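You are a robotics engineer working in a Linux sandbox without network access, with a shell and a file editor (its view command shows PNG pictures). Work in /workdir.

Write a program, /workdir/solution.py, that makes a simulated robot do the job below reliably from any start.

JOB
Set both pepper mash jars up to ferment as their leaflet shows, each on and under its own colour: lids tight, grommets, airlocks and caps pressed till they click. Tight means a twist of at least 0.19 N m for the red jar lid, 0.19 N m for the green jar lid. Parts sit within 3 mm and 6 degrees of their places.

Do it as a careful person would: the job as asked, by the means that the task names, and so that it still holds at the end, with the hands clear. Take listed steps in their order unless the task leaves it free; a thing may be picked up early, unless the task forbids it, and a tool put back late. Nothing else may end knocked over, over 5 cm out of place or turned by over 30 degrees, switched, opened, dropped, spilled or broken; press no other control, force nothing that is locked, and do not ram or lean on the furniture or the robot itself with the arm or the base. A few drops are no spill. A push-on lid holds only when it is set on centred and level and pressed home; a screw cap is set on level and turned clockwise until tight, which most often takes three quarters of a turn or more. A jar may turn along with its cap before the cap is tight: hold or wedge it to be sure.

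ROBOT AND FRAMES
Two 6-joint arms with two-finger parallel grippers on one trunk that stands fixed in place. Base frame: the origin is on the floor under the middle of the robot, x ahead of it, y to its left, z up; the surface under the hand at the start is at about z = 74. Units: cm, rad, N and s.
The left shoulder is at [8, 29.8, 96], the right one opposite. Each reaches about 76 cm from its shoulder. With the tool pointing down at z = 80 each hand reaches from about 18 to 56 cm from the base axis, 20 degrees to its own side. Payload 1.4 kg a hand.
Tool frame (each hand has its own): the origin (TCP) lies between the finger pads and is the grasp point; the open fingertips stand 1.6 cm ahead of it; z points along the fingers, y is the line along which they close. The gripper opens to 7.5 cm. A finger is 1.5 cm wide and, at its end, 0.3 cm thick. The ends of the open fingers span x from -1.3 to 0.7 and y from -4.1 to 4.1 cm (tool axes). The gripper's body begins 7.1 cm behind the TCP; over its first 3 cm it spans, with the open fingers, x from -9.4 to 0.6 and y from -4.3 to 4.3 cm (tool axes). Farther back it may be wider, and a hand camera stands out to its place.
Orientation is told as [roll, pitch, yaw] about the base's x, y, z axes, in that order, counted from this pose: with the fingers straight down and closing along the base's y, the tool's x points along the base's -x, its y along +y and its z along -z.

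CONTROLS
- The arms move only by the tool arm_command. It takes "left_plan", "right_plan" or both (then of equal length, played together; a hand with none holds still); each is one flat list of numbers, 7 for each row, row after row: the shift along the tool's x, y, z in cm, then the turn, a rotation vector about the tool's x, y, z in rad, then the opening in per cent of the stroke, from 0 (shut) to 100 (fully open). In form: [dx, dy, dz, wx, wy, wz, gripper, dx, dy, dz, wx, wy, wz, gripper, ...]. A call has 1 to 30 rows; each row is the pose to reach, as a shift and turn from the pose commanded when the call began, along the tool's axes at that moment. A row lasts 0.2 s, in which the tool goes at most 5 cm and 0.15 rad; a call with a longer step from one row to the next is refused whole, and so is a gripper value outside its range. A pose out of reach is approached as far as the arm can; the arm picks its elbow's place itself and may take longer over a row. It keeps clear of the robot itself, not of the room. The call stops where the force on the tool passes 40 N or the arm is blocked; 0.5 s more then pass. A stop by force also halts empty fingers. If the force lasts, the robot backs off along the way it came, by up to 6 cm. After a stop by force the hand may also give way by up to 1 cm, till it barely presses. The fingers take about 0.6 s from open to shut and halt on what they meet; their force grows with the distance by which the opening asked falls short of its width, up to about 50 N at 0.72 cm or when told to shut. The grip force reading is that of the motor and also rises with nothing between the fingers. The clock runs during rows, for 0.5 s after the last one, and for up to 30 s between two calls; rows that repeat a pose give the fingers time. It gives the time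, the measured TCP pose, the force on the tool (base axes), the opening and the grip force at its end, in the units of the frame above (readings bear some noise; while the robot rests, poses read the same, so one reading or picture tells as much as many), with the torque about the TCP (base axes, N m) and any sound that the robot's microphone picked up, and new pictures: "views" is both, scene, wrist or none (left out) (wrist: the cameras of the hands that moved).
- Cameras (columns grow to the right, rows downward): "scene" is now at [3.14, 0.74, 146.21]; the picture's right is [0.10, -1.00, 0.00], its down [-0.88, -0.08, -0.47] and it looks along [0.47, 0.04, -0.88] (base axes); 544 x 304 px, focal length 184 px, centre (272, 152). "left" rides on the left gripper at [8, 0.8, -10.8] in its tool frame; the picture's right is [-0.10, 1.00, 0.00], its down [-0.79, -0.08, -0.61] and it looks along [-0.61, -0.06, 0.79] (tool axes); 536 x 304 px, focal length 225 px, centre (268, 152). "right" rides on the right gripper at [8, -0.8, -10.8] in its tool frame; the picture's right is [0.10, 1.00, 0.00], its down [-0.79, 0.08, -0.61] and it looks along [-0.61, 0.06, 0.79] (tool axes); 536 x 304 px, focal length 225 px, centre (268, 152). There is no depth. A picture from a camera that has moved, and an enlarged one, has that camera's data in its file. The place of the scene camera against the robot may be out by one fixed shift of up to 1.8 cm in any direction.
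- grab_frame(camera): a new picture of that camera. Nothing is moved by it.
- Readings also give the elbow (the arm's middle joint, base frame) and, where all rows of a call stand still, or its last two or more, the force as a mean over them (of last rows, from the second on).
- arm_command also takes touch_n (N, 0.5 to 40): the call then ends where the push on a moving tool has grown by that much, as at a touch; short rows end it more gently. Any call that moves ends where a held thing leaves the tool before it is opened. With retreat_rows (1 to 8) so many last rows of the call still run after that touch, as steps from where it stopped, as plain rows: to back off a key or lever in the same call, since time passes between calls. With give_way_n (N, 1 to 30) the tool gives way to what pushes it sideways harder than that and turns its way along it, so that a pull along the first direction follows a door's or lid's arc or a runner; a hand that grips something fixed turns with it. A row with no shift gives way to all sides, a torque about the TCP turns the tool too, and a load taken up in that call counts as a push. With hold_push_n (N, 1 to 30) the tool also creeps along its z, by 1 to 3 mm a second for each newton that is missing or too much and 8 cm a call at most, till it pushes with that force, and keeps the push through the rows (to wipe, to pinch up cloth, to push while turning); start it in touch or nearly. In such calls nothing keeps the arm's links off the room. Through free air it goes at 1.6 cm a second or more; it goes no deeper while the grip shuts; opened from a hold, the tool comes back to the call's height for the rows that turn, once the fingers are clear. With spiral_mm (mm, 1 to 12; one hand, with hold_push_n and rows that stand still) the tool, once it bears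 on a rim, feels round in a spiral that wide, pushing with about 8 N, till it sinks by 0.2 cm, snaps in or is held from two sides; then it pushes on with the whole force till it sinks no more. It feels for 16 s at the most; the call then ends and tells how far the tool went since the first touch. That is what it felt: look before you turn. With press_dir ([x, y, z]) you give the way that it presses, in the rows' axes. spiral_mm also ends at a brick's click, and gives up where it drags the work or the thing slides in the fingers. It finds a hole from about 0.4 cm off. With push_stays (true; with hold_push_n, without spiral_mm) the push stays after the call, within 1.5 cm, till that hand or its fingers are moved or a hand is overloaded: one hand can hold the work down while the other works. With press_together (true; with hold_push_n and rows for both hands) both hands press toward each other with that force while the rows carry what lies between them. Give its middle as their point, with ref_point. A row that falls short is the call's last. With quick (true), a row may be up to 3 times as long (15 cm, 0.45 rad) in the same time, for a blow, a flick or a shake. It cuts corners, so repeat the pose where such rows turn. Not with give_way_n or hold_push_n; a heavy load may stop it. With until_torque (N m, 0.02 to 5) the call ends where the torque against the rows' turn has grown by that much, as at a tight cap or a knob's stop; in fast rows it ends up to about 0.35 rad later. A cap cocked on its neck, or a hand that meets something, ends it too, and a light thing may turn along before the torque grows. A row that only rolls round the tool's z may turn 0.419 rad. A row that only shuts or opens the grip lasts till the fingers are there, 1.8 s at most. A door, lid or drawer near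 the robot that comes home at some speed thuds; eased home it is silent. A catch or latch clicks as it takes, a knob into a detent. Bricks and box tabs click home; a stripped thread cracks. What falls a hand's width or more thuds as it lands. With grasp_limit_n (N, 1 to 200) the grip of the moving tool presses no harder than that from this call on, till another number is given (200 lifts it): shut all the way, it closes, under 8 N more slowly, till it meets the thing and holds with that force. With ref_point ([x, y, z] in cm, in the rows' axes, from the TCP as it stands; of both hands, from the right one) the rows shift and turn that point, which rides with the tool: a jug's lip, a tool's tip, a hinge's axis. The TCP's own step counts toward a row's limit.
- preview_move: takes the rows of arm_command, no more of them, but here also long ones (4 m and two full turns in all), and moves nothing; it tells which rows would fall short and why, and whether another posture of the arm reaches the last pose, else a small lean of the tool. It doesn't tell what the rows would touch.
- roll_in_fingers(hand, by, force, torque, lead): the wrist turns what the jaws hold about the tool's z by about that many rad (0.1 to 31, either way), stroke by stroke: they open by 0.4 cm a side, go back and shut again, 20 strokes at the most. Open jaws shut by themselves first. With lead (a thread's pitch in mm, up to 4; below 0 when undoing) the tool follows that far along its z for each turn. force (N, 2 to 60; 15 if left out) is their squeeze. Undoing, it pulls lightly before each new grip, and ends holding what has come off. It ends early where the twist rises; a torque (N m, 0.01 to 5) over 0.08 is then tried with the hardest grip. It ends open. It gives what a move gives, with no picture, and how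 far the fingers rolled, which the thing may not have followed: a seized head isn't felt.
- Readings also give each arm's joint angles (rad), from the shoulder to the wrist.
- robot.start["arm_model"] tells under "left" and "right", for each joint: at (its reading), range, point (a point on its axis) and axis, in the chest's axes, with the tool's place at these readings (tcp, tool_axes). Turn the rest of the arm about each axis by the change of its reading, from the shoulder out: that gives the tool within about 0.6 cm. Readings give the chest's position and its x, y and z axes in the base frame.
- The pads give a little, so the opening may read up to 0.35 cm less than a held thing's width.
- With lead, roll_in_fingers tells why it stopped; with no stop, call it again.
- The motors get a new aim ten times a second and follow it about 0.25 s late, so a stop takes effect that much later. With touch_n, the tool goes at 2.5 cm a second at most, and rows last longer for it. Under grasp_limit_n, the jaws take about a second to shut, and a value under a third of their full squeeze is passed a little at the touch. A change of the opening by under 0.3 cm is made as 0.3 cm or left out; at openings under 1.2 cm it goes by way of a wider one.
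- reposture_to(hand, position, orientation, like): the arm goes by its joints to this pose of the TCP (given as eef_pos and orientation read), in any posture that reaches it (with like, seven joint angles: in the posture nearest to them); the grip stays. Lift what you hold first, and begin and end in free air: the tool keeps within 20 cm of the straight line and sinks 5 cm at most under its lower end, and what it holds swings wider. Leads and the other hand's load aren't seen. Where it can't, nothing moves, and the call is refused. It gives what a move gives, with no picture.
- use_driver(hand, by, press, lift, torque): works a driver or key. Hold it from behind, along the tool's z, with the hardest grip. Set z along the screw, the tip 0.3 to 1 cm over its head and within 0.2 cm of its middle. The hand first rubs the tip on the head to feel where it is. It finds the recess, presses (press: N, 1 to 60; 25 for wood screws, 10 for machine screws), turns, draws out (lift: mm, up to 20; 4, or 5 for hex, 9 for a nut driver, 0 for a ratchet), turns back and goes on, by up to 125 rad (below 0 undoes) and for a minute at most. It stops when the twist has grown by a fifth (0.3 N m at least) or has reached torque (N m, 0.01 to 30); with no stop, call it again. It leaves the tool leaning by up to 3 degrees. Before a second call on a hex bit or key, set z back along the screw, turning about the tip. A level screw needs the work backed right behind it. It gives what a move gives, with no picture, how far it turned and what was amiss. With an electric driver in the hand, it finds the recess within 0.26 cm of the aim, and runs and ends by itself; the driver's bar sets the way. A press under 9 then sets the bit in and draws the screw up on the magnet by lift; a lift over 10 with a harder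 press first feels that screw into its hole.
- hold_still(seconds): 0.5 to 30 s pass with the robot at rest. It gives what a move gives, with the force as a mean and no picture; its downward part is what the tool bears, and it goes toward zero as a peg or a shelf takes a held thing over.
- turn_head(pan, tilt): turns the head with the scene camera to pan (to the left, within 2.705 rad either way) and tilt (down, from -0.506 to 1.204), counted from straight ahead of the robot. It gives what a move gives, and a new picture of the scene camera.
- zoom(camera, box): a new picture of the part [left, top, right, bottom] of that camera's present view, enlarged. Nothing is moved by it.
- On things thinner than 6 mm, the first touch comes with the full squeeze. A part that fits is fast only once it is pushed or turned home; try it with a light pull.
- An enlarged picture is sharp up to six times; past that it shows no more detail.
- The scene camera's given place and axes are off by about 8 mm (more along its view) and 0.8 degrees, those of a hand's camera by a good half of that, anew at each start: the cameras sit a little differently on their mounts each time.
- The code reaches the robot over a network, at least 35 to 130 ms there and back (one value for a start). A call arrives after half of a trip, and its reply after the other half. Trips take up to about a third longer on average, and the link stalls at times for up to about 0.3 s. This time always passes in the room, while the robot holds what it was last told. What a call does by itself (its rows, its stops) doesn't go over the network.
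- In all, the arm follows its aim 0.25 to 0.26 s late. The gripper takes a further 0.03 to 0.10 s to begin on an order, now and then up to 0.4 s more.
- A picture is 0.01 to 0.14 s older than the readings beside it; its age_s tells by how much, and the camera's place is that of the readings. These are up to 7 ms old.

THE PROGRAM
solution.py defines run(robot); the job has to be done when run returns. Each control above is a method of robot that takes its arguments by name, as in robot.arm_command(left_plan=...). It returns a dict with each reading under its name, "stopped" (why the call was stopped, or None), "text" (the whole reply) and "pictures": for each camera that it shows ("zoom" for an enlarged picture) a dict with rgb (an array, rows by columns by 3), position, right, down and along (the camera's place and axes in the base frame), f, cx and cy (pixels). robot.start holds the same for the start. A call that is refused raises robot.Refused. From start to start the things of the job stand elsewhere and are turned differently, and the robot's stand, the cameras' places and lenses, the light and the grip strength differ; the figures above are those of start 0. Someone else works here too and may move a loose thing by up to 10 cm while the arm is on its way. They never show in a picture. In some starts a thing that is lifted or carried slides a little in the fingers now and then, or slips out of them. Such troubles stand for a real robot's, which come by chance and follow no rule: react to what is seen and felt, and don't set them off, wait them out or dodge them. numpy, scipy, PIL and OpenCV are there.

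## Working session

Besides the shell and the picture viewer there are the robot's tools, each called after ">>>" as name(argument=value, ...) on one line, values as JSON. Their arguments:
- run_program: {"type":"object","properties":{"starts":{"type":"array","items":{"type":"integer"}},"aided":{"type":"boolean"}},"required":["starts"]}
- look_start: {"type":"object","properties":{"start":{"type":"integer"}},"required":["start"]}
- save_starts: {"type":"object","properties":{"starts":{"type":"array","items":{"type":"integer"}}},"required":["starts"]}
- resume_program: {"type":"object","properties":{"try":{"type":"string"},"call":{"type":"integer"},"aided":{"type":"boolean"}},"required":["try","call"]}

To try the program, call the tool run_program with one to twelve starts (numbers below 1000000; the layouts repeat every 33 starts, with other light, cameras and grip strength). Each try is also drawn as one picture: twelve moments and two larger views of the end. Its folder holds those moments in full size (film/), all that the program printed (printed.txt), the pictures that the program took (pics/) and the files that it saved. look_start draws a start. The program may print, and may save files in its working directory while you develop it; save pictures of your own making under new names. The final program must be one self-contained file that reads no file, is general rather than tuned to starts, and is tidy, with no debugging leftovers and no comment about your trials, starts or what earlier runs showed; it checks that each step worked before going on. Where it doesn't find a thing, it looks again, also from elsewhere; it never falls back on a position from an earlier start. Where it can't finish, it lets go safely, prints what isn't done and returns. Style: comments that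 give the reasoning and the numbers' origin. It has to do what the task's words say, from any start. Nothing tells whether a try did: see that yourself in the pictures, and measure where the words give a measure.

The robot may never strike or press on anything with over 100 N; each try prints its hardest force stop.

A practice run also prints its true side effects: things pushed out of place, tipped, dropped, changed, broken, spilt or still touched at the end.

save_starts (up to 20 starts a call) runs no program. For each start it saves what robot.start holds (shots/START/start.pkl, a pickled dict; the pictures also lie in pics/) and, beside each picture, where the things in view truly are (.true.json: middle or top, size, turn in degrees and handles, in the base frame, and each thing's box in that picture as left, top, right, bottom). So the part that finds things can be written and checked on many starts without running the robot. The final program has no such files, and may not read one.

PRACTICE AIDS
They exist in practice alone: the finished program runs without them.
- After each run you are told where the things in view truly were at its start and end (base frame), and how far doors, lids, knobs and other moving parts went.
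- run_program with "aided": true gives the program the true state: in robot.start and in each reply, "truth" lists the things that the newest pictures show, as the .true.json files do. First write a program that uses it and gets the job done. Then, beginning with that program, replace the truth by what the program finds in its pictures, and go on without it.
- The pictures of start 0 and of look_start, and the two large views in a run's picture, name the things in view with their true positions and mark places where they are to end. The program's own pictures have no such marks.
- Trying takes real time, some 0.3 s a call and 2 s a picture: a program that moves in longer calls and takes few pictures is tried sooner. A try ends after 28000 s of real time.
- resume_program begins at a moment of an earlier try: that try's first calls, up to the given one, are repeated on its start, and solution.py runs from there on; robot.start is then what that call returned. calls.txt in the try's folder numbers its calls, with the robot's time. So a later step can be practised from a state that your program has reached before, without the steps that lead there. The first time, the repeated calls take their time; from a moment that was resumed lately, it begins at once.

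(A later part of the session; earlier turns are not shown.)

>>> run_program(starts=[25,57,56,47,48,49], aided=true)

```text
start 25: the program ran to its end; ended at 1195 s after 1064 calls; force stops 0; side effects: none; picture: runs/042_start25/film.png
truly, at the start (base frame, cm): jar stand middle [53.3, 13.9, 75.6], turned -92.0 degrees; red mash jar middle [72.6, 43.5, 78.6], turned -18.0 degrees; glass weight middle [39.2, 10.3, 75.1], turned 93.0 degrees; white airlock bell middle [43.7, 22.6, 75.5], turned 16.0 degrees; green mash jar middle [70.9, -13.0, 78.6], turned 46.0 degrees; glass weight middle [66.2, -2.8, 75.1], turned 142.0 degrees; white airlock bell middle [40.6, -0.5, 75.5], turned -72.0 degrees; red jar lid middle [40.5, 52.0, 74.9], turned -26.0 degrees; red grommet middle [43.9, 31.6, 74.8], turned -168.0 degrees; red airlock cap middle [64.0, 34.8, 74.8], turned -145.0 degrees; green jar lid middle [50.7, -8.3, 74.9], turned 67.0 degrees; green grommet middle [38.0, 21.5, 74.8], turned 177.0 degrees; green airlock middle [64.6, 21.1, 75.7], turned 158.0 degrees; green airlock cap middle [40.6, -9.1, 74.8], turned 167.0 degrees; airlock rack middle [59.0, 43.5, 75.2], turned -90.0 degrees; airlock rack middle [59.0, -13.5, 75.2], turned -90.0 degrees
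truly, at the end (base frame, cm): jar stand middle [53.3, 13.9, 75.6], turned -92.0 degrees; red mash jar middle [54.2, 19.7, 79.8], turned -4.0 degrees; glass weight middle [54.1, 19.7, 82.1], turned 106.0 degrees; green mash jar middle [53.8, 8.1, 79.8], turned 86.0 degrees; glass weight middle [53.7, 8.0, 82.1], turned 145.0 degrees; red jar lid middle [54.2, 19.7, 83.9], turned 105.0 degrees; red grommet middle [54.2, 19.7, 85.0], turned -180.0 degrees; red airlock middle [54.2, 19.7, 87.5], turned 159.0 degrees; red airlock cap middle [54.1, 19.7, 90.8], turned -162.0 degrees; green jar lid middle [53.8, 8.1, 83.9], turned -21.0 degrees; green grommet middle [53.8, 8.1, 85.0], turned 150.0 degrees; green airlock middle [53.8, 8.1, 87.5], turned 138.0 degrees; green airlock cap middle [53.8, 8.1, 90.7], turned -168.0 degrees

start 57: the program ran to its end; ended at 1400 s after 1237 calls; force stops 0; side effects: none; picture: runs/042_start57/film.png
truly, at the start (base frame, cm): jar stand middle [55.5, 17.6, 75.6], turned -5.0 degrees; red mash jar middle [37.6, 14.0, 78.6], turned -27.0 degrees; glass weight middle [79.5, 42.8, 75.1], turned 25.0 degrees; white airlock bell middle [35.0, 24.9, 75.5], turned 154.0 degrees; green mash jar middle [41.5, -7.3, 78.6], turned -180.0 degrees; glass weight middle [54.2, 4.7, 75.1], turned -17.0 degrees; white airlock bell middle [42.9, 5.2, 75.5], turned 86.0 degrees; red jar lid middle [58.3, 29.8, 74.9], turned 90.0 degrees; red grommet middle [39.6, 27.0, 74.8], turned -42.0 degrees; red airlock middle [49.1, 42.1, 75.7], turned 165.0 degrees; red airlock cap middle [39.8, 47.3, 74.8], turned -39.0 degrees; green jar lid middle [57.0, -3.8, 74.9], turned 75.0 degrees; green grommet middle [38.2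, 4.9, 74.8], turned -70.0 degrees; green airlock middle [67.6, -5.8, 75.7], turned 91.0 degrees; green airlock cap middle [40.9, -15.2, 74.8], turned -123.0 degrees; airlock rack middle [59.0, -13.5, 75.2], turned -90.0 degrees
truly, at the end (base frame, cm): jar stand middle [55.5, 17.6, 75.6], turned -5.0 degrees; red mash jar middle [49.8, 18.7, 79.8], turned -7.0 degrees; glass weight middle [61.4, 17.8, 82.1], turned -35.0 degrees; green mash jar middle [61.4, 17.7, 79.8], turned 174.0 degrees; glass weight middle [49.8, 18.8, 82.1], turned -6.0 degrees; red jar lid middle [49.8, 18.7, 83.9], turned -41.0 degrees; red grommet middle [49.8, 18.7, 85.0], turned -71.0 degrees; red airlock middle [49.8, 18.7, 87.5], turned 176.0 degrees; red airlock cap middle [49.8, 18.7, 90.7], turned -94.0 degrees; green jar lid middle [61.4, 17.7, 83.9], turned -15.0 degrees; green grommet middle [61.4, 17.7, 85.1], turned -77.0 degrees; green airlock middle [61.4, 17.7, 87.6], turned -107.0 degrees; green airlock cap middle [61.4, 17.7, 91.0], turned -55.0 degrees
green jar: the green jar is not where it should be
green lid: the green lid doesn't sit right
red airlock: the left hand has fallen short

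start 56: the program ran to its end; ended at 1058 s after 946 calls; force stops 0; side effects: none; picture: runs/042_start56/film.png
truly, at the start (base frame, cm): jar stand middle [57.2, 3.0, 75.6], turned -96.0 degrees; red mash jar middle [62.4, 23.1, 78.6], turned -89.0 degrees; glass weight middle [52.2, 38.2, 75.1], turned -96.0 degrees; white airlock bell middle [35.4, 30.6, 75.5], turned -94.0 degrees; green mash jar middle [67.0, -23.0, 78.6], turned -108.0 degrees; glass weight middle [43.9, 1.3, 75.1], turned 75.0 degrees; white airlock bell middle [44.7, -24.4, 75.5], turned 64.0 degrees; red jar lid middle [47.6, 27.8, 74.9], turned 130.0 degrees; red grommet middle [37.6, 25.8, 74.8], turned -90.0 degrees; red airlock middle [74.1, 33.1, 75.8], turned -73.0 degrees; red airlock cap middle [39.6, 36.4, 74.8], turned -97.0 degrees; green jar lid middle [36.6, -10.5, 74.9], turned -128.0 degrees; green grommet middle [44.2, 9.1, 74.8], turned -47.0 degrees; green airlock middle [36.0, -1.2, 75.7], turned 171.0 degrees; green airlock cap middle [38.5, -22.9, 74.8], turned -173.0 degrees; airlock rack middle [68.9, 34.6, 75.2], turned -99.0 degrees
truly, at the end (base frame, cm): jar stand middle [57.2, 3.0, 75.6], turned -97.0 degrees; red mash jar middle [58.5, 8.6, 79.8], turned -96.0 degrees; glass weight middle [57.2, -2.7, 82.1], turned -171.0 degrees; green mash jar middle [57.2, -2.9, 79.8], turned -99.0 degrees; glass weight middle [58.3, 8.5, 82.1], turned 85.0 degrees; red jar lid middle [58.5, 8.6, 83.9], turned -44.0 degrees; red grommet middle [58.5, 8.6, 85.0], turned -124.0 degrees; red airlock middle [58.5, 8.6, 87.5], turned 175.0 degrees; red airlock cap middle [58.5, 8.6, 90.7], turned -112.0 degrees; green jar lid middle [57.2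, -2.9, 84.1], turned -55.0 degrees; green grommet middle [57.2, -2.9, 85.2], turned -49.0 degrees; green airlock middle [57.2, -2.9, 87.7], turned 165.0 degrees; green airlock cap middle [57.2, -2.9, 91.0], turned -177.0 degrees

start 47: the program ran to its end; ended at 1261 s after 1148 calls; force stops 0; side effects: none; picture: runs/042_start47/film.png
truly, at the start (base frame, cm): jar stand middle [55.4, 10.0, 75.6], turned -90.0 degrees; red mash jar middle [46.5, 36.0, 78.6], turned -2.0 degrees; glass weight middle [37.6, 35.7, 75.1], turned -80.0 degrees; white airlock bell middle [70.0, 40.5, 75.5], turned 47.0 degrees; green mash jar middle [37.5, -13.8, 78.6], turned 49.0 degrees; glass weight middle [73.2, -16.7, 75.1], turned -170.0 degrees; white airlock bell middle [64.4, 8.7, 75.5], turned -155.0 degrees; red jar lid middle [39.5, 1.8, 74.9], turned -140.0 degrees; red grommet middle [40.0, 27.9, 74.8], turned -66.0 degrees; red airlock middle [41.9, 45.0, 75.7], turned 140.0 degrees; red airlock cap middle [50.2, 43.7, 74.8], turned -53.0 degrees; green jar lid middle [44.1, 16.2, 74.9], turned 4.0 degrees; green grommet middle [35.0, -6.0, 74.8], turned 86.0 degrees; green airlock middle [49.0, -14.6, 75.7], turned 76.0 degrees; green airlock cap middle [58.5, -8.1, 74.8], turned 160.0 degrees; airlock rack middle [59.0, 38.5, 75.2], turned -90.0 degrees
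truly, at the end (base frame, cm): jar stand middle [55.4, 10.0, 75.6], turned -90.0 degrees; red mash jar middle [56.1, 15.8, 79.8], turned -2.0 degrees; glass weight middle [56.0, 15.7, 82.1], turned -107.0 degrees; green mash jar middle [56.0, 4.2, 79.8], turned 88.0 degrees; glass weight middle [56.0, 4.3, 82.1], turned -173.0 degrees; red jar lid middle [56.1, 15.8, 83.9], turned 178.0 degrees; red grommet middle [56.1, 15.8, 85.0], turned -86.0 degrees; red airlock middle [56.1, 15.8, 87.5], turned -28.0 degrees; red airlock cap middle [56.1, 15.8, 90.8], turned -105.0 degrees; green jar lid middle [56.0, 4.2, 83.9], turned -159.0 degrees; green grommet middle [56.0, 4.2, 85.0], turned 110.0 degrees; green airlock middle [56.0, 4.2, 87.5], turned 179.0 degrees; green airlock cap middle [56.1, 4.2, 90.8], turned 170.0 degrees
red lid: the red lid has slid in the fingers
red lid: the red lid has slid in the fingers
red airlock: the red airlock is not where it should be

start 48: the program ran to its end; ended at 1170 s after 974 calls; force stops 0; side effects: none; picture: runs/042_start48/film.png
truly, at the start (base frame, cm): jar stand middle [54.4, 5.2, 75.6], turned -114.0 degrees; red mash jar middle [60.6, 24.0, 78.6], turned -163.0 degrees; glass weight middle [52.0, 23.9, 75.1], turned 158.0 degrees; white airlock bell middle [41.1, 25.4, 75.5], turned 41.0 degrees; green mash jar middle [60.0, -15.5, 78.6], turned -104.0 degrees; glass weight middle [37.3, -24.4, 75.1], turned 75.0 degrees; white airlock bell middle [74.2, -18.7, 75.5], turned 91.0 degrees; red jar lid middle [38.5, 0.5, 74.9], turned -74.0 degrees; red grommet middle [35.4, 12.1, 74.8], turned 39.0 degrees; red airlock middle [48.3, 33.2, 75.7], turned 68.0 degrees; red airlock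 cap middle [40.0, 36.0, 74.8], turned 123.0 degrees; green jar lid middle [42.6, -15.0, 74.9], turned 33.0 degrees; green grommet middle [49.6, -16.8, 74.8], turned 98.0 degrees; green airlock middle [71.0, -26.2, 75.7], turned -177.0 degrees; green airlock cap middle [48.7, -24.9, 74.8], turned -157.0 degrees; airlock rack middle [59.0, 33.5, 75.2], turned -90.0 degrees
truly, at the end (base frame, cm): jar stand middle [54.4, 5.2, 75.6], turned -115.0 degrees; red mash jar middle [57.4, 10.2, 79.8], turned 153.0 degrees; glass weight middle [57.4, 10.2, 82.1], turned 132.0 degrees; green mash jar middle [52.5, -0.3, 79.8], turned -27.0 degrees; glass weight middle [52.4, -0.3, 82.1], turned 133.0 degrees; white airlock bell middle [52.4, -0.5, 88.7], turned 126.0 degrees; red jar lid middle [57.4, 10.2, 83.9], turned -176.0 degrees; red grommet middle [57.4, 10.2, 85.0], turned 53.0 degrees; red airlock middle [57.4, 10.2, 87.5], turned 164.0 degrees; red airlock cap middle [57.4, 10.2, 90.8], turned 109.0 degrees; green jar lid middle [52.5, -0.3, 83.9], turned -102.0 degrees; green grommet middle [52.5, -0.3, 85.0], turned 113.0 degrees; green airlock middle [52.5, -0.3, 87.5], turned -157.0 degrees; green airlock cap middle [52.6, -0.3, 90.8], turned -124.0 degrees

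start 49: the program ran to its end; ended at 1196 s after 1096 calls; force stops 0; side effects: none; picture: runs/042_start49/film.png
truly, at the start (base frame, cm): jar stand middle [58.2, 1.6, 75.6], turned -96.0 degrees; red mash jar middle [57.1, 24.5, 78.6], turned -140.0 degrees; glass weight middle [41.0, 37.9, 75.1], turned 82.0 degrees; white airlock bell middle [46.5, 40.1, 75.5], turned 71.0 degrees; green mash jar middle [41.6, -1.4, 78.6], turned -11.0 degrees; glass weight middle [57.5, -15.2, 75.1], turned 96.0 degrees; white airlock bell middle [47.2, -21.0, 75.5], turned 120.0 degrees; red jar lid middle [41.8, 20.1, 74.9], turned 107.0 degrees; red grommet middle [48.5, 8.8, 74.8], turned -84.0 degrees; red airlock middle [66.5, 34.4, 75.7], turned -68.0 degrees; red airlock cap middle [38.6, 29.7, 74.8], turned 70.0 degrees; green jar lid middle [39.2, -13.5, 74.9], turned 16.0 degrees; green grommet middle [47.8, -7.9, 74.8], turned 138.0 degrees; green airlock middle [68.9, -20.3, 75.7], turned -22.0 degrees; green airlock cap middle [38.7, -21.8, 74.8], turned -120.0 degrees; airlock rack middle [59.0, 33.5, 75.2], turned -90.0 degrees
truly, at the end (base frame, cm): jar stand middle [58.2, 1.6, 75.6], turned -96.0 degrees; red mash jar middle [59.4, 7.3, 79.8], turned 173.0 degrees; glass weight middle [58.1, -4.1, 82.1], turned 31.0 degrees; green mash jar middle [58.2, -4.2, 79.8], turned -8.0 degrees; glass weight middle [59.4, 7.2, 82.1], turned 111.0 degrees; red jar lid middle [59.4, 7.3, 83.9], turned -23.0 degrees; red grommet middle [59.4, 7.3, 85.0], turned -94.0 degrees; red airlock middle [59.4, 7.3, 87.5], turned -166.0 degrees; red airlock cap middle [59.4, 7.3, 90.7], turned 9.0 degrees; green jar lid middle [58.2,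 -4.2, 83.9], turned -125.0 degrees; green grommet middle [58.2, -4.2, 85.0], turned 147.0 degrees; green airlock middle [58.2, -4.2, 87.5], turned -145.0 degrees; green airlock cap middle [58.2, -4.2, 90.8], turned -122.0 degrees
red bell: the right hand has fallen short
```

```bash
cd /workdir; echo 56; awk '/== green lid/,/== red grommet/' runs/042_start56/log.txt | cut -c1-220; echo 57; awk '/== green lid/,/== red grommet/' runs/042_start57/log.txt | cut -c1-220; awk '/== green cap/,/END/' runs/042_start57/log.txt | cut -c1-220; ls runs/042_start56
```

```text
56
== green lid t428 call 398
  pick green lid [37.95 -9.05 74.86] left [ 0.95 40.    0.    0.95] #75
    picked gap 5.49 hold err [-0.02  0.05 -0.27  0.76  0.79 -0.27] t452
  at seat left lean 39 gap 5.49 stroke 60 r 60
  look t459 est [ 0.01 -0.31] z 10.36 tilt 0.6 | true [ 0.  -0.3] z 10.30 tilt 0/0 yaw -57 -96 #80 met 0.97 0.66
  look t461 est [-0.26  0.02] z 9.41 tilt 0.7 | true [-0.2  0.1] z 9.40 tilt 0/0 yaw -56 -96 #81 met 0.90 0.66
  look t463 est [ 0.01 -0.06] z 9.39 tilt 0.1 | true [0. 0.] z 9.30 tilt 0/0 yaw -56 -96 #82 met 0.91 0.69
  lid held t463 est [ 0.01 -0.06] z 9.39 tilt 0.1 | true [0. 0.] z 9.30 tilt 0/0 yaw -56 -96 #82 met -1.00 -1.00
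  set on
    twist 18 16 10 12 11 17 14 17 z 8.01
  look t485 est [-0.03 -0.01] z 8.33 tilt 0.0 | true [0. 0.] z 8.30 tilt 0/0 yaw -116 -98 #84 met 0.91 0.67
    twist 15 15 15 14 16 14 11 20 z 7.89
  look t504 est [-0.03 -0.01] z 8.26 tilt 0.0 | true [0. 0.] z 8.30 tilt 0/0 yaw -175 -98 #85 met 0.91 0.68
    twist 14 12 19 15 15 14 17 21 z 7.80
  look t523 est [-0.03 -0.01] z 8.19 tilt 0.0 | true [0. 0.] z 8.20 tilt 0/0 yaw 125 -98 #86 met 0.94 0.66
    twist 11 16 16 13 13 11 16 15 z 7.73
  look t543 est [-0.01 -0.  ] z 8.12 tilt 0.0 | true [0. 0.] z 8.10 tilt 0/0 yaw 66 -98 #87 met 0.93 0.66
    twist 15 15 14 19 16 14 15 15 z 7.71
  look t563 est [-0.01  0.01] z 8.05 tilt 0.0 | true [0. 0.] z 8.10 tilt 0/0 yaw 7 -98 #88 met 0.89 0.71
    twist 12 15 14 17 12 15 17 14 z 7.64
  look t583 est [-0.01 -0.01] z 7.99 tilt 0.0 | true [0. 0.] z 8.00 tilt 0/0 yaw -53 -99 #89 met 0.94 0.73
    twist 114 z 7.72
  look t597 est [-0.  0.] z 7.99 tilt 0.0 | true [0. 0.] z 8.00 tilt 0/0 yaw -55 -100 #90 met 0.89 0.63
== red grommet t597 call 545
57
== green lid t526 call 478
  pick green lid [57.58 -4.21 74.83] left [ 0.93 40.    0.    0.96] #99
    picked gap 5.48 hold err [-0.27  0.4  -0.49  0.01  0.64  0.03] t547
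  at seat left lean 40 gap 5.48 stroke 102 r 57
  look t554 est [-0.25 -0.2 ] z 11.13 tilt 0.5 | true [-0.1 -0.1] z 10.90 tilt 1/0 yaw 167 176 #104 met 0.97 0.62
  look t557 est [-0.37  0.1 ] z 9.29 tilt 0.6 | true [-0.2  0.2] z 9.20 tilt 1/0 yaw 166 176 #105 met 0.95 0.73
  look t559 est [-0.17  0.11] z 9.29 tilt 0.1 | true [0.  0.2] z 9.20 tilt 0/0 yaw 167 176 #106 met 0.96 0.77
  look t561 est [-0.17  0.07] z 9.33 tilt 0.1 | true [0.  0.2] z 9.20 tilt 0/0 yaw 166 176 #107 met 0.95 0.69
  look t563 est [-0.21  0.07] z 9.31 tilt 0.1 | true [0.  0.2] z 9.20 tilt 0/0 yaw 167 176 #108 met 0.96 0.67
  look t567 est [-0.05  0.08] z 9.76 tilt 0.2 | true [0.1 0.2] z 9.70 tilt 0/0 yaw 167 176 #109 met 0.97 0.73
  lid held t567 est [-0.05  0.08] z 9.76 tilt 0.2 | true [0.1 0.2] z 9.70 tilt 0/0 yaw 167 176 #109 met -1.00 -1.00
  look t578 est [-0.31  0.26] z 10.49 tilt 7.4 | true [0.  0.3] z 9.40 tilt 18/0 yaw 167 176 #111 met 0.50 0.73
  look t582 est [-0.28  0.18] z 9.71 tilt 0.5 | true [0.1 0.3] z 9.00 tilt 11/0 yaw 167 176 #112 met 0.51 0.78
  look t584 est [-0.18  0.09] z 9.63 tilt 0.7 | true [0.2 0.2] z 8.90 tilt 11/0 yaw 167 176 #113 met 0.46 0.78
  look t586 est [-0.29  0.14] z 9.33 tilt 0.7 | true [0.  0.3] z 8.60 tilt 11/0 yaw 167 176 #114 met 0.49 0.77
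  look t588 est [-0.17  0.08] z 9.39 tilt 1.1 | true [0.2 0.2] z 8.70 tilt 11/0 yaw 167 176 #115 met 0.50 0.77
  look t592 est [-0.3   0.15] z 9.41 tilt 0.4 | true [0.1 0.3] z 8.70 tilt 11/0 yaw 167 176 #116 met 0.48 0.78
  look t595 est [-0.22  0.13] z 9.21 tilt 0.3 | true [0.1 0.3] z 8.50 tilt 11/0 yaw 167 176 #117 met 0.59 0.76
  look t597 est [-0.14  0.17] z 9.52 tilt 3.0 | true [0.1 0.3] z 8.40 tilt 11/0 yaw 167 176 #118 met 0.51 0.75
  look t599 est [-0.21  0.07] z 9.62 tilt 5.4 | true [0.  0.1] z 8.50 tilt 11/0 yaw 166 176 #119 met 0.52 0.71
  lid held t599 est [-0.21  0.07] z 9.62 tilt 5.4 | true [0.  0.1] z 8.50 tilt 11/0 yaw 166 176 #119 met -1.00 -1.00
  set on
    twist 92 z 8.06
  look t619 est [-0.02  0.02] z 8.40 tilt 0.0 | true [0. 0.] z 8.40 tilt 0/0 yaw 164 173 #121 met 0.95 0.75
TROUBLE the green lid doesn't sit right #121 call 569 ['check']
survey #125 t629 missing []
== green lid t629 call 575
  at seat left lean 35 gap 1.49 stroke 84 r 57
  look t636 est [-0.02  0.02] z 8.41 tilt 0.0 | true [0. 0.] z 8.40 tilt 0/0 yaw 164 173 #126 met 0.92 0.61
  sunk(aim 10, 6) False t654 est [-0.02  0.02] z 8.47 tilt 0.0  
    twist 21 18 15 12 13 16 18 11 19 16 20 z 7.85
  look t675 est [-0.05  0.02] z 8.30 tilt 0.0 | true [0. 0.] z 8.30 tilt 0/0 yaw 80 172 #127 met 0.88 0.58
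    twist 18 17 19 18 15 11 14 14 18 22 26 z 7.91
  look t699 est [-0.04  0.04] z 8.21 tilt 0.0 | true [0. 0.] z 8.20 tilt 0/0 yaw -2 172 #128 met 0.90 0.57
    twist 9 21 17 15 13 15 13 17 19 17 22 z 7.82
  look t722 est [-0.04  0.04] z 8.12 tilt 0.0 | true [0. 0.] z 8.10 tilt 0/0 yaw -87 172 #129 met 0.86 0.53
    twist 18 24 15 16 13 11 16 20 21 18 21 z 7.75
  look t747 est [-0.04  0.04] z 8.02 tilt 0.0 | true [0. 0.] z 8.00 tilt 0/0 yaw -169 172 #130 met 0.87 0.53
    twist 21 6 15 12 12 13 14 14 13 20 22 z 7.66
  look t770 est [-0.04  0.04] z 7.93 tilt 0.0 | true [0. 0.] z 7.90 tilt 0/0 yaw 107 172 #131 met 0.85 0.53
    twist 20 13 15 11 11 17 18 16 18 27 18 z 7.52
  look t795 est [-0.04  0.04] z 7.84 tilt 0.0 | true [0. 0.] z 7.90 tilt 0/0 yaw 24 172 #132 met 0.85 0.53
    twist 14 22 28 33 33 38 46 43 34 63 z 7.50
  look t820 est [-0.02  0.04] z 7.80 tilt 0.0 | true [0. 0.] z 7.80 tilt 0/0 yaw -17 172 #133 met 0.88 0.66
== red grommet t820 call 735
== green cap t1342 call 1183
  pick green cap [ 40.99 -15.62  74.75] left [ 0.96 35.    0.    0.96] #218
    picked gap 3.86 hold err [ 0.    0.53 -0.1   0.71  0.4  -0.01] t1362
  at seat left lean 34 gap 3.86 stroke 0 r 57
  look t1368 est [0.46 0.16] z 8.27 tilt 0.4 | true [0.5 0.2] z 8.30 tilt 1/0 #223 met 0.94 0.82
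  look t1370 est [0.11 0.24] z 7.36 tilt 0.3 | true [0.1 0.3] z 7.40 tilt 1/0 #224 met 0.98 0.85
  look t1372 est [0.03 0.06] z 7.36 tilt 0.7 | true [0.  0.1] z 7.40 tilt 1/0 #225 met 0.95 0.89
  sunk(aim 0, 3) False t1376 est [ 0.41 -0.05] z 6.29 tilt 1.3  
  at seat left lean 40 gap 5.27 stroke 0 r 57
  look t1382 est [-0.01  0.01] z 5.95 tilt 0.6 | true [0. 0.] z 6.00 tilt 0/0 #226 met 0.80 0.91
   [1389] heard snap
  sunk(aim 3, 5) True t1391 est [-0.01  0.01] z 6.06 tilt 0.6  
    push 8 z 6.06
  look t1396 est [-0.01 -0.  ] z 5.95 tilt 0.6 | true [0. 0.] z 6.00 tilt 0/0 #227 met 0.80 0.89
survey #231 t1400 missing []
END t1400
calls.txt
film
film.png
log.txt
moves.pkl
ov
pics
printed.txt
solution.py
```

```bash
cd /workdir; cat src/c_shapes.py | sed -n 1,117p; sed -n 1,62p src/i_grips.py
```

```text
# ---------------------------------------------------------------------------
# The shapes of the things. Sizes are in cm, measured in close-up pictures.
# A thing's own frame has its origin under its middle, and z points up as it is fitted.
# ---------------------------------------------------------------------------

TABLE_Z, TABLE_SIZE = 74.0, (63.3, 73.7)


class Shape:
    """Edges that show in a picture, and the solids behind them.

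    Edges are rings (radius, height), the outlines of barrels (radius, from, to, and x and y if
    they are off the axis) and of cones (ring, ring), and lines (point, point); the true ones
    may be off by blur.
    Solids are drums (radius, from, to) and boxes (low corner, high corner).
    Where a thing is of glass, only the boxes of its filling hide edges.
    """

    def __init__(self, rings=(), barrels=(), cones=(), lines=(), drums=(), boxes=(), filling=None, blur=0.03):
        self.rings, self.drums, self.boxes, self.blur = rings, drums, boxes, blur
        self.cones = [((r, z0), (r, z1), centre or (0, 0)) for r, z0, z1, *centre in barrels] + [(*cone, (0, 0)) for cone in cones]
        self.opaque = (drums, boxes) if filling is None else ((), filling)
        self.lines = np.array(lines, float).reshape(-1, 2, 3)
        corners = [(s * r, s * r, z) for r, z0, z1 in drums for s, z in ((-1, z0), (1, z1))]
        corners += [corner for box in boxes for corner in box]
        self.low, self.high = np.min(corners, 0), np.max(corners, 0)
        self.middle = (self.low + self.high) / 2
        self.size = np.linalg.norm(self.high - self.low) / 2

    def distance(self, points):
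        """How far points in the shape's frame lie outside it."""
        out, height = np.hypot(points[..., 0], points[..., 1]), points[..., 2]
        beyond = [np.stack([out - r, np.maximum(z0 - height, height - z1)], -1) for r, z0, z1 in self.drums]
        beyond += [np.maximum(low - points, points - high) for low, high in self.boxes]
        return np.min([np.linalg.norm(np.maximum(b, 0), axis=-1) + np.minimum(b.max(-1), 0) for b in beyond], 0)

    def skin(self):
        """Points round the ends of the solids, which stand for a carried thing."""
        around = np.arange(12) * np.pi / 6
        points = [(r * np.cos(a), r * np.sin(a), z) for r, z0, z1 in self.drums for z in (z0, z1) for a in around]
        for low, high in self.boxes:
            points += list(lattice(low, high))
        return np.array(points)


def lattice(low, high):
    """27 points that fill a box."""
    return np.stack(np.meshgrid(*np.linspace(low, high, 3).T), -1).reshape(-1, 3)


def oblong(x, y, half_x, half_y, z, trim):
    """The four edges of a level rectangle, each shortened by trim at both ends."""
    a, b = half_x - trim, half_y - trim
    return ([((x - a, y + s * half_y, z), (x + a, y + s * half_y, z)) for s in (-1, 1)]
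            + [((x + s * half_x, y - b, z), (x + s * half_x, y + b, z)) for s in (-1, 1)])


def block(x, y, half_x, half_y, z0, z1):
    return np.array([(x - half_x, y - half_y, z0), (x + half_x, y + half_y, z1)])


def finger_shape(side):
    """The outline of one finger as its hand's camera sees it; the pad lies in y = 0."""
    lines = np.array(FINGER_LINES) * [1, side, 1]
    return Shape(lines=lines, boxes=[block(0, side * 0.5, 2.0, 0.5, -3.5, 1.5)], filling=[])


FINGER_LINES = [((-0.67, 0, 1.2), (-1.82, 0, -0.1)), ((-2.15, 0, -0.7), (-3.85, 0, -3.4)),
                ((0.7, 0.23, 1.3), (0.9, 0.46, -0.9)), ((1.0, 0.47, -1.5), (1.25, 1.39, -4.4))]
POCKET_X, POCKET_Y, POCKET_FLOOR = 5.79, 0.57, 1.0
LABEL_Y = -4.26
LEAFLET_LEAN = np.radians(30)

SHAPES = {
    "stand": Shape(
        lines=oblong(0, 0, 11.5, 5.56, POCKET_FLOOR, 0.3) + oblong(0, 0, 11.42, 5.48, 0, 0.3)
        + [edge for x in (-POCKET_X, POCKET_X) for edge in oblong(x, POCKET_Y, 3.68, 3.68, 3.13, 0.2)
           + oblong(x, POCKET_Y, 2.88, 2.88, 3.13, 0.2) + oblong(x, LABEL_Y, 3.45, 0.87, POCKET_FLOOR, 0.1)],
        boxes=[block(0, 0, 11.43, 5.49, 0, POCKET_FLOOR)]
        + [block(x, POCKET_Y, 3.68, 3.68, 0, 3.13) for x in (-POCKET_X, POCKET_X)]),
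    "rack": Shape(
        lines=oblong(0, 0, 2.8, 2.8, 0.44, 0.2) + oblong(0, 0, 1.36, 1.36, 2.32, 0.1)
        + oblong(0, 0, 0.54, 0.54, 2.32, 0.05),
        boxes=[block(0, 0, 2.8, 2.8, 0, 0.44), block(0, 0, 1.36, 1.36, 0, 2.32)]),
    "jar": Shape(
        rings=[(2.42, 9.1), (2.12, 9.1)],
        barrels=[(2.39, 7.6, 9.1)] + [(0.72, 0.8, 5.6, x, y) for x in (-1.82, 1.82) for y in (-1.82, 1.82)],
        lines=oblong(0, 0, 2.54, 2.54, 5.72, 0.7) + oblong(0, 0, 2.54, 2.54, 0.43, 0.7),
        drums=[(2.42, 7.0, 9.15)], boxes=[block(0, 0, 2.8, 2.8, 0, 7.2)], blur=0.04,
        filling=[block(0, 0, x, y, 0.43, 5.72) for x, y in ((2.53, 1.85), (2.32, 2.32), (1.85, 2.53))]),
    "weight": Shape(
        rings=[(1.91, 0), (1.91, 0.75), (1.76, 0.9), (0.72, 2.1)], barrels=[(1.91, 0, 0.75)],
        cones=[((0.62, 0.9), (0.73, 2.05))], drums=[(1.91, 0, 0.75), (1.76, 0, 0.9), (0.62, 0, 2.14), (0.7, 1.8, 2.1)]),
    "lid": Shape(
        rings=[(2.8, 1.73), (0.72, 1.73), (2.78, 0)], barrels=[(2.78, 0, 1.73)], drums=[(2.78, 0, 1.73)]),
    "grommet": Shape(
        rings=[(1.19, 1.5), (0.54, 1.5), (1.19, 0.52), (0.71, 0)], barrels=[(1.19, 0.52, 1.5), (0.71, 0, 0.5)],
        drums=[(1.19, 0.52, 1.5), (0.71, 0, 0.6)]),
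    "airlock": Shape(
        rings=[(1.69, 2.19), (1.69, 2.49), (1.67, 6.71), (0.42, 0.02), (0.47, 1.68), (0.85, 1.68)],
        barrels=[(1.66, 2.2, 6.6), (0.47, 0.15, 1.6)], cones=[((0.87, 1.68), (1.69, 2.19))],
        drums=[(1.69, 2.19, 6.7), (0.45, 0, 2.0), (0.85, 1.68, 2.2), (1.25, 1.95, 2.2)], blur=0.05),
    "bell": Shape(
        rings=[(0.96, 2.94), (1.11, 2.78), (1.11, 0)], barrels=[(1.11, 0, 2.78)],
        drums=[(1.11, 0, 2.78), (0.96, 0, 2.94)]),
    "cap": Shape(
        rings=[(1.85, 1.54), (1.97, 1.41), (1.97, 0)], barrels=[(1.97, 0, 1.41)],
        drums=[(1.97, 0, 1.41), (1.85, 0, 1.54)]),
    "leaflet": Shape(
        lines=[((0, y, 0.5), (0, y, 30.0)) for y in (-21.0, 21.0)] + [((0, -20.5, 0), (0, 20.5, 0))],
        boxes=[block(0.3, 0, 0.3, 21.0, 0, 30.6)], blur=0.15),
    "finished jar": Shape(drums=[(2.9, 0, 10.8), (2.0, 10.8, 17.6)]),
    "left finger": finger_shape(1),
    "right finger": finger_shape(-1),
}


# ---------------------------------------------------------------------------
# Choosing a hand and a grip that suit both the part's place and its goal
# ---------------------------------------------------------------------------

SPINS = np.radians(np.arange(0, 360, 6))
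LEANS = np.arange(0, 81, 5)


class Grip:
    """A way to hold a part across its axis, at several leans of the fingers against that axis.

    Where the part stands, the fingertips are at the given height over its bottom. Where it
    lies, they pinch that height of its axis and reach past it by depth; they close level but
    for one of the rolls, and square to the axis but for one of the skews.
    A grip may stop short of the axis, and a fussy one is loath to lean far.
    """

    def __init__(self, width, squeeze, height, leans=LEANS, depth=None, rolls=(), skews=(0,), room=1.7, short=0.0, fussy=0.4):
        self.width, self.squeeze, self.height, self.opening = width, squeeze, height, min(width + room, FULL_GAP)
        self.leans, self.lying, self.fussy = np.radians(leans), depth is not None, fussy
        self.rolls, self.skews = np.radians(np.r_[0, rolls, np.negative(rolls)]), np.radians(skews)
        self.holds = tool_pose(np.zeros(3), 0.0, self.leans)  # the tool's poses in the part's frame
        self.holds[:, :3, 3] = (-short, 0, height) - self.holds[:, :3, :3] @ PINCH
        tips = carry(self.holds, finger_points(0).reshape(-1, 3))
        if self.lying:
            side = np.sign(self.leans)
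            self.holds[:, 0, 3] += side * (depth - (side[:, None] * tips[..., 0]).max(1))
        else:
            self.holds[:, 2, 3] += height - tips[..., 2].min(1)

    def tools(self, pose, any_turn=False):
        """The tool's poses on a part at that pose, by lean and by turn about the part's axis.

        A part that is yet to be put there can have any turn, so fewer poses stand for all.
        """
        if abs(pose[2, 2]) > 0.7:
            return spun(pose, SPINS[::3] if any_turn else SPINS) @ self.holds[:, None]
        level = np.arctan2(-pose[2, 1], -pose[2, 0])  # its x then points down, and the fingers close level
        tools = spun(pose, level + np.pi * (self.leans < 0)[:, None] + self.rolls) @ self.holds[:, None]
        if any_turn:
            return tools[:, :1]
        return np.concatenate([nudged(tools, np.r_[np.zeros(5), skew], carry(pose, self.height * UP)) for skew in self.skews], 1)


# The first grip of each list also serves to fit the part; the others only draw it nearer.
# The fingertips stay clear of the table, of the lid under a grommet and of the shoulders of a
# jar. Rubber and thin parts get a light squeeze; the full one flattens a grommet to half its width.
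STANDING = {"jar": [Grip(4.84, 50, 7.65, fussy=6)] + [Grip(4.84, 50, 8.2, np.arange(58, 81, 2), short=short) for short in (0.2, 1.0)],
            "weight": [Grip(1.44, 30, 1.45, fussy=4)], "lid": [Grip(5.56, 50, 0.5)], "grommet": [Grip(2.38, 3, 0.72)],
            "airlock": [Grip(3.38, 45, 4.7)], "bell": [Grip(2.22, 15, 2.05)], "cap": [Grip(3.94, 20, 0.5)]}
# An airlock that lies across the arm's reach or by a wall needs fingers that close aslant. The
# table leaves room for that if they go less deep, and most at the stem.
ACROSS = np.r_[np.arange(45, 156, 5), -np.arange(45, 156, 5)]
LYING = {"airlock": [Grip(3.38, 45, 4.6, ACROSS, depth=1.25, rolls=[10]),
                     Grip(3.38, 45, 4.45, ACROSS, depth=0.55, rolls=[8, 16, 23], room=1.2),
                     Grip(0.94, 30, 0.7, np.r_[-155:-59:5, 120:156:5], depth=0.55, rolls=[12, 24, 34, 42, 50]),
                     Grip(3.38, 45, 4.45, ACROSS, depth=0.55, rolls=[8, 14], skews=[-30, -20, 20, 30], room=2.6)]}


def grips_for(part):
```

```bash
cd /workdir; cat tmp/devtools.py; sed -n 528,546p runs/042_start56/calls.txt | cut -c1-250
```

```text
import pickle,time,os
from PIL import Image,ImageDraw
np.set_printoptions(precision=2,suppress=True,linewidth=200)
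KIND={'jar stand':'stand','airlock rack':'rack','jar lid':'lid','grommet':'grommet','airlock cap':'cap','airlock bell':'bell','glass weight':'weight','mash jar':'jar','airlock':'airlock','airlock leaflet':'leaflet'}
def true_list(ts):
    out=[]
    for t in ts:
        n=t['name'];col=None
        for c in ('red','green','white'):
            if n.startswith(c+' '): n=n[len(c)+1:];col=c if c!='white' else None
        k=KIND[n];R=turn(2,np.radians(t['yaw']))
        if k=='leaflet':
            R=turn(2,np.radians(wrap(t['yaw']+90,180)));P=frame(R@turn(1,np.radians(30)),np.r_[t['centre'][:2],74]-R[:,0]*9.65)
        elif t['tilt']>45:
            R=R@turn(1,-np.pi/2);P=frame(R,np.array(t['centre'])-R@SHAPES[k].middle)
        else: P=frame(R,[t['centre'][0],t['centre'][1],t['foot_top_z'][0]])
        out.append((k,col,P))
    return out
def draw(view,things,scale=2,gam=0.6,others=None):
    im=Image.fromarray((255*(view.rgb/255.)**gam).astype(np.uint8)).resize((int(view.width*scale),int(view.height*scale)),Image.BICUBIC);d=ImageDraw.Draw(im)
    for t in things:
        l,_=visible_edges(view,t,things if others is None else others,6/view.scale(t))
        for u in (view.project(carry(t.pose,l))+0.5)*scale: d.ellipse([u[0]-1,u[1]-1,u[0]+.5,u[1]+.5],fill='yellow')
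    for c in cv2.findContours(view.covered,cv2.RETR_LIST,cv2.CHAIN_APPROX_SIMPLE)[0]:
        if len(c)>2: d.polygon([tuple(u) for u in (c[:,0]+.5)*scale],outline='cyan')
    return im
def TP(p,yaw=0,tilt=0): return tool_pose(p,np.radians(yaw),np.radians(tilt))
class Fake:
    def __init__(s,start): s.start=start
def fake_bench(start,T,extent=None):
    b=Bench.__new__(Bench);b.robot=Fake(start);b.belief=Belief();b.hands=[Hand(b.robot,b.belief,n) for n in SIDE];b.table=Node(b.belief,None,np.eye(4),np.zeros(6));b.random=np.random.default_rng(0)
    b.parts=b.known=[Thing(b.table,k,c,P,spread(.1,.02,.1,1)) for k,c,P in T];b.extent=extent;b.stand=[p for p in b.parts if p.kind=='stand'][0];b.furnish()
    for h in b.hands: h.read_angles=solve(parked(h),h.side)[0];h.aim=h.read=parked(h);h.nudge(np.zeros(12))
    return b
LOGF=[None]
def log(*a):
    if LOGF[0] is None: LOGF[0]=open('log.txt','w')
    print(*[round(float(x),2) if isinstance(x,(float,np.floating)) else x for x in a],file=LOGF[0],flush=True)
class Spy:
    """Wraps the robot: keeps the newest truth, logs unusual lines."""
    def __init__(s,robot):
        s.r=robot;s.Refused=robot.Refused;s.start=robot.start;s.last=robot.start;s.clock=0;s.calls=0;s.now=[];SPY[0]=s
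        import sys,types
        m=sys.modules['dev']=types.ModuleType('dev');m.__dict__.update(globals())
        for v in globals().values():
            if isinstance(v,type) and v.__module__==Spy.__init__.__globals__['__name__']: v.__module__='dev'
    def __reduce_ex__(s,p): return (Fake,(None,))
    def __getattr__(s,n):
        f=getattr(s.r,n)
        def g(**k):
            r=f(**k);s.calls+=1
            if 'clock' in r: s.last=r;s.clock=r['clock']
            if isinstance(r.get('truth'),list): s.now=r['truth']
            if r.get('heard'): log('   [%.0f] heard'%s.clock,r['heard'])
            if r.get('stopped'): log('   [%.0f] STOP'%s.clock,r['stopped'])
            return r
        return g
SPY=[None]
def truth_of(thing,now=None):
    c=[]
    for t in now or getattr(SPY[0],'now',[]):
        n=t['name'];col=None
        for x in ('red','green','white'):
            if n.startswith(x+' '): n=n[len(x)+1:];col=x if x!='white' else None
        if KIND[n]==thing.kind and col==thing.colour: c.append(t)
    return min(c,key=lambda t:np.linalg.norm(t['centre']-thing.middle)) if c else None
_fit=fit;NV=[0];ONCE=[0]
def fit(views,things,scenery,focus=None):
    if not SPY[0] or ONCE[0]>1: return _fit(views,things,scenery,focus)
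    ONCE[0]*=2
    import gzip
    NV[0]+=1;os.makedirs('ov',exist_ok=True);sm=[v.__dict__.pop('smooth') for v in views]
    with gzip.open('ov/%03d.pkl'%NV[0],'wb',1) as f: pickle.dump((views,things,scenery,getattr(SPY[0],'now',[])),f)
    for v,x in zip(views,sm): v.smooth=x
    m=_fit(views,things,scenery,focus)
    ims=[draw(v,[t for t in things if 'finger' not in t.kind or t.parent is v.camera.parent],1 if v.width>600 else 1.4,others=scenery) for v in [views[0]]+[v for v in views[1:2] if v.camera is not views[0].camera]]
    o=Image.new('RGB',(sum(i.width for i in ims),ims[0].height))
    for k,i in enumerate(ims): o.paste(i,(k*ims[0].width,0))
    o.save('ov/%03d.jpg'%NV[0],quality=85)
    return m
def load_fit(run,n):
    import gzip
    views,things,scenery,now=pickle.load(gzip.open(f'runs/{run}/ov/{n:03d}.pkl'))
    for v in views: v.smooth=cv2.GaussianBlur(v.rgb.astype(np.float32),(0,0),.8)
    for t in views[0].camera.belief.members:
        if isinstance(t,Thing):
            if t.kind in SHAPES and t.kind not in ('top','walls','plate'): t.shape=SHAPES[t.kind]
    return views,things,scenery,now
_send=Hand.send
def send(s,aims,**o):
    a0,r0=solve(s.aim,s.side)[0],s.read_angles
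    try: return _send(s,aims,**o)
    finally:
        if SPY[0]:
            r=SPY[0].last
            with open('moves.pkl','ab') as f: pickle.dump(dict(t=SPY[0].clock,n=NV[0],side=s.side,a0=a0,r0=r0,aims=np.array(aims),read=s.read_angles,F=r[s.name+'_contact_force'],M=r[s.name+'_moment'],held=s.held and s.held.kind,gap=s.gap,who=[f.name for f in __import__('traceback').extract_stack()[-4:-1]]),f)
Hand.send=send
def load_moves(run):
    f=open(f'runs/{run}/moves.pkl','rb');o=[]
    while f.peek(1): o.append(pickle.load(f))
    return o
def bench_from(run,n):
    views,things,scenery,now=load_fit(run,n);b=Bench.__new__(Bench);b.belief=views[0].camera.belief;M=b.belief.members;b.random=np.random.default_rng(0)
    b.hands=[m for m in M if isinstance(m,Hand)];T=[m for m in M if isinstance(m,Thing)];b.parts=[t for t in T if (t.kind,t.colour) in PARTS];b.known=[t for t in scenery if t in b.parts or t.kind=='leaflet']
    if not any(t.kind=='top' for t in T): b.table=b.parts[0].parent;b.views=views;b.now=now;b.stand=b.parts[0];b.known=[t for t in scenery];return b
    b.top,b.walls,b.plate=[[t for t in T if t.kind==k][-1] for k in ('top','walls','plate')];b.table=b.top.parent;b.extent=b.top.shape.boxes[0][:,:2];b.views=views;b.now=now;b.stand=[p for p in b.parts if p.kind=='stand'][0];b.to_come=[t for t in T if t.kind=='finished jar'][-2:]
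    return b
def part_of(b,name): return [p for p in b.parts if p.name==name]
528 578.3 s arm_command
529 579.6 s arm_command
530 580.9 s arm_command
531 582.2 s arm_command
532 583.2 s arm_command
533 583.2 s zoom
534 583.3 s zoom
535 586.9 s arm_command
536 589.1 s arm_command
537 590.3 s arm_command
538 591.5 s arm_command
539 592.9 s arm_command
540 593.7 s arm_command
541 594.9 s arm_command
542 595.9 s arm_command
543 597.2 s arm_command
544 597.3 s zoom
545 597.4 s zoom
546 605.4 s arm_command
```

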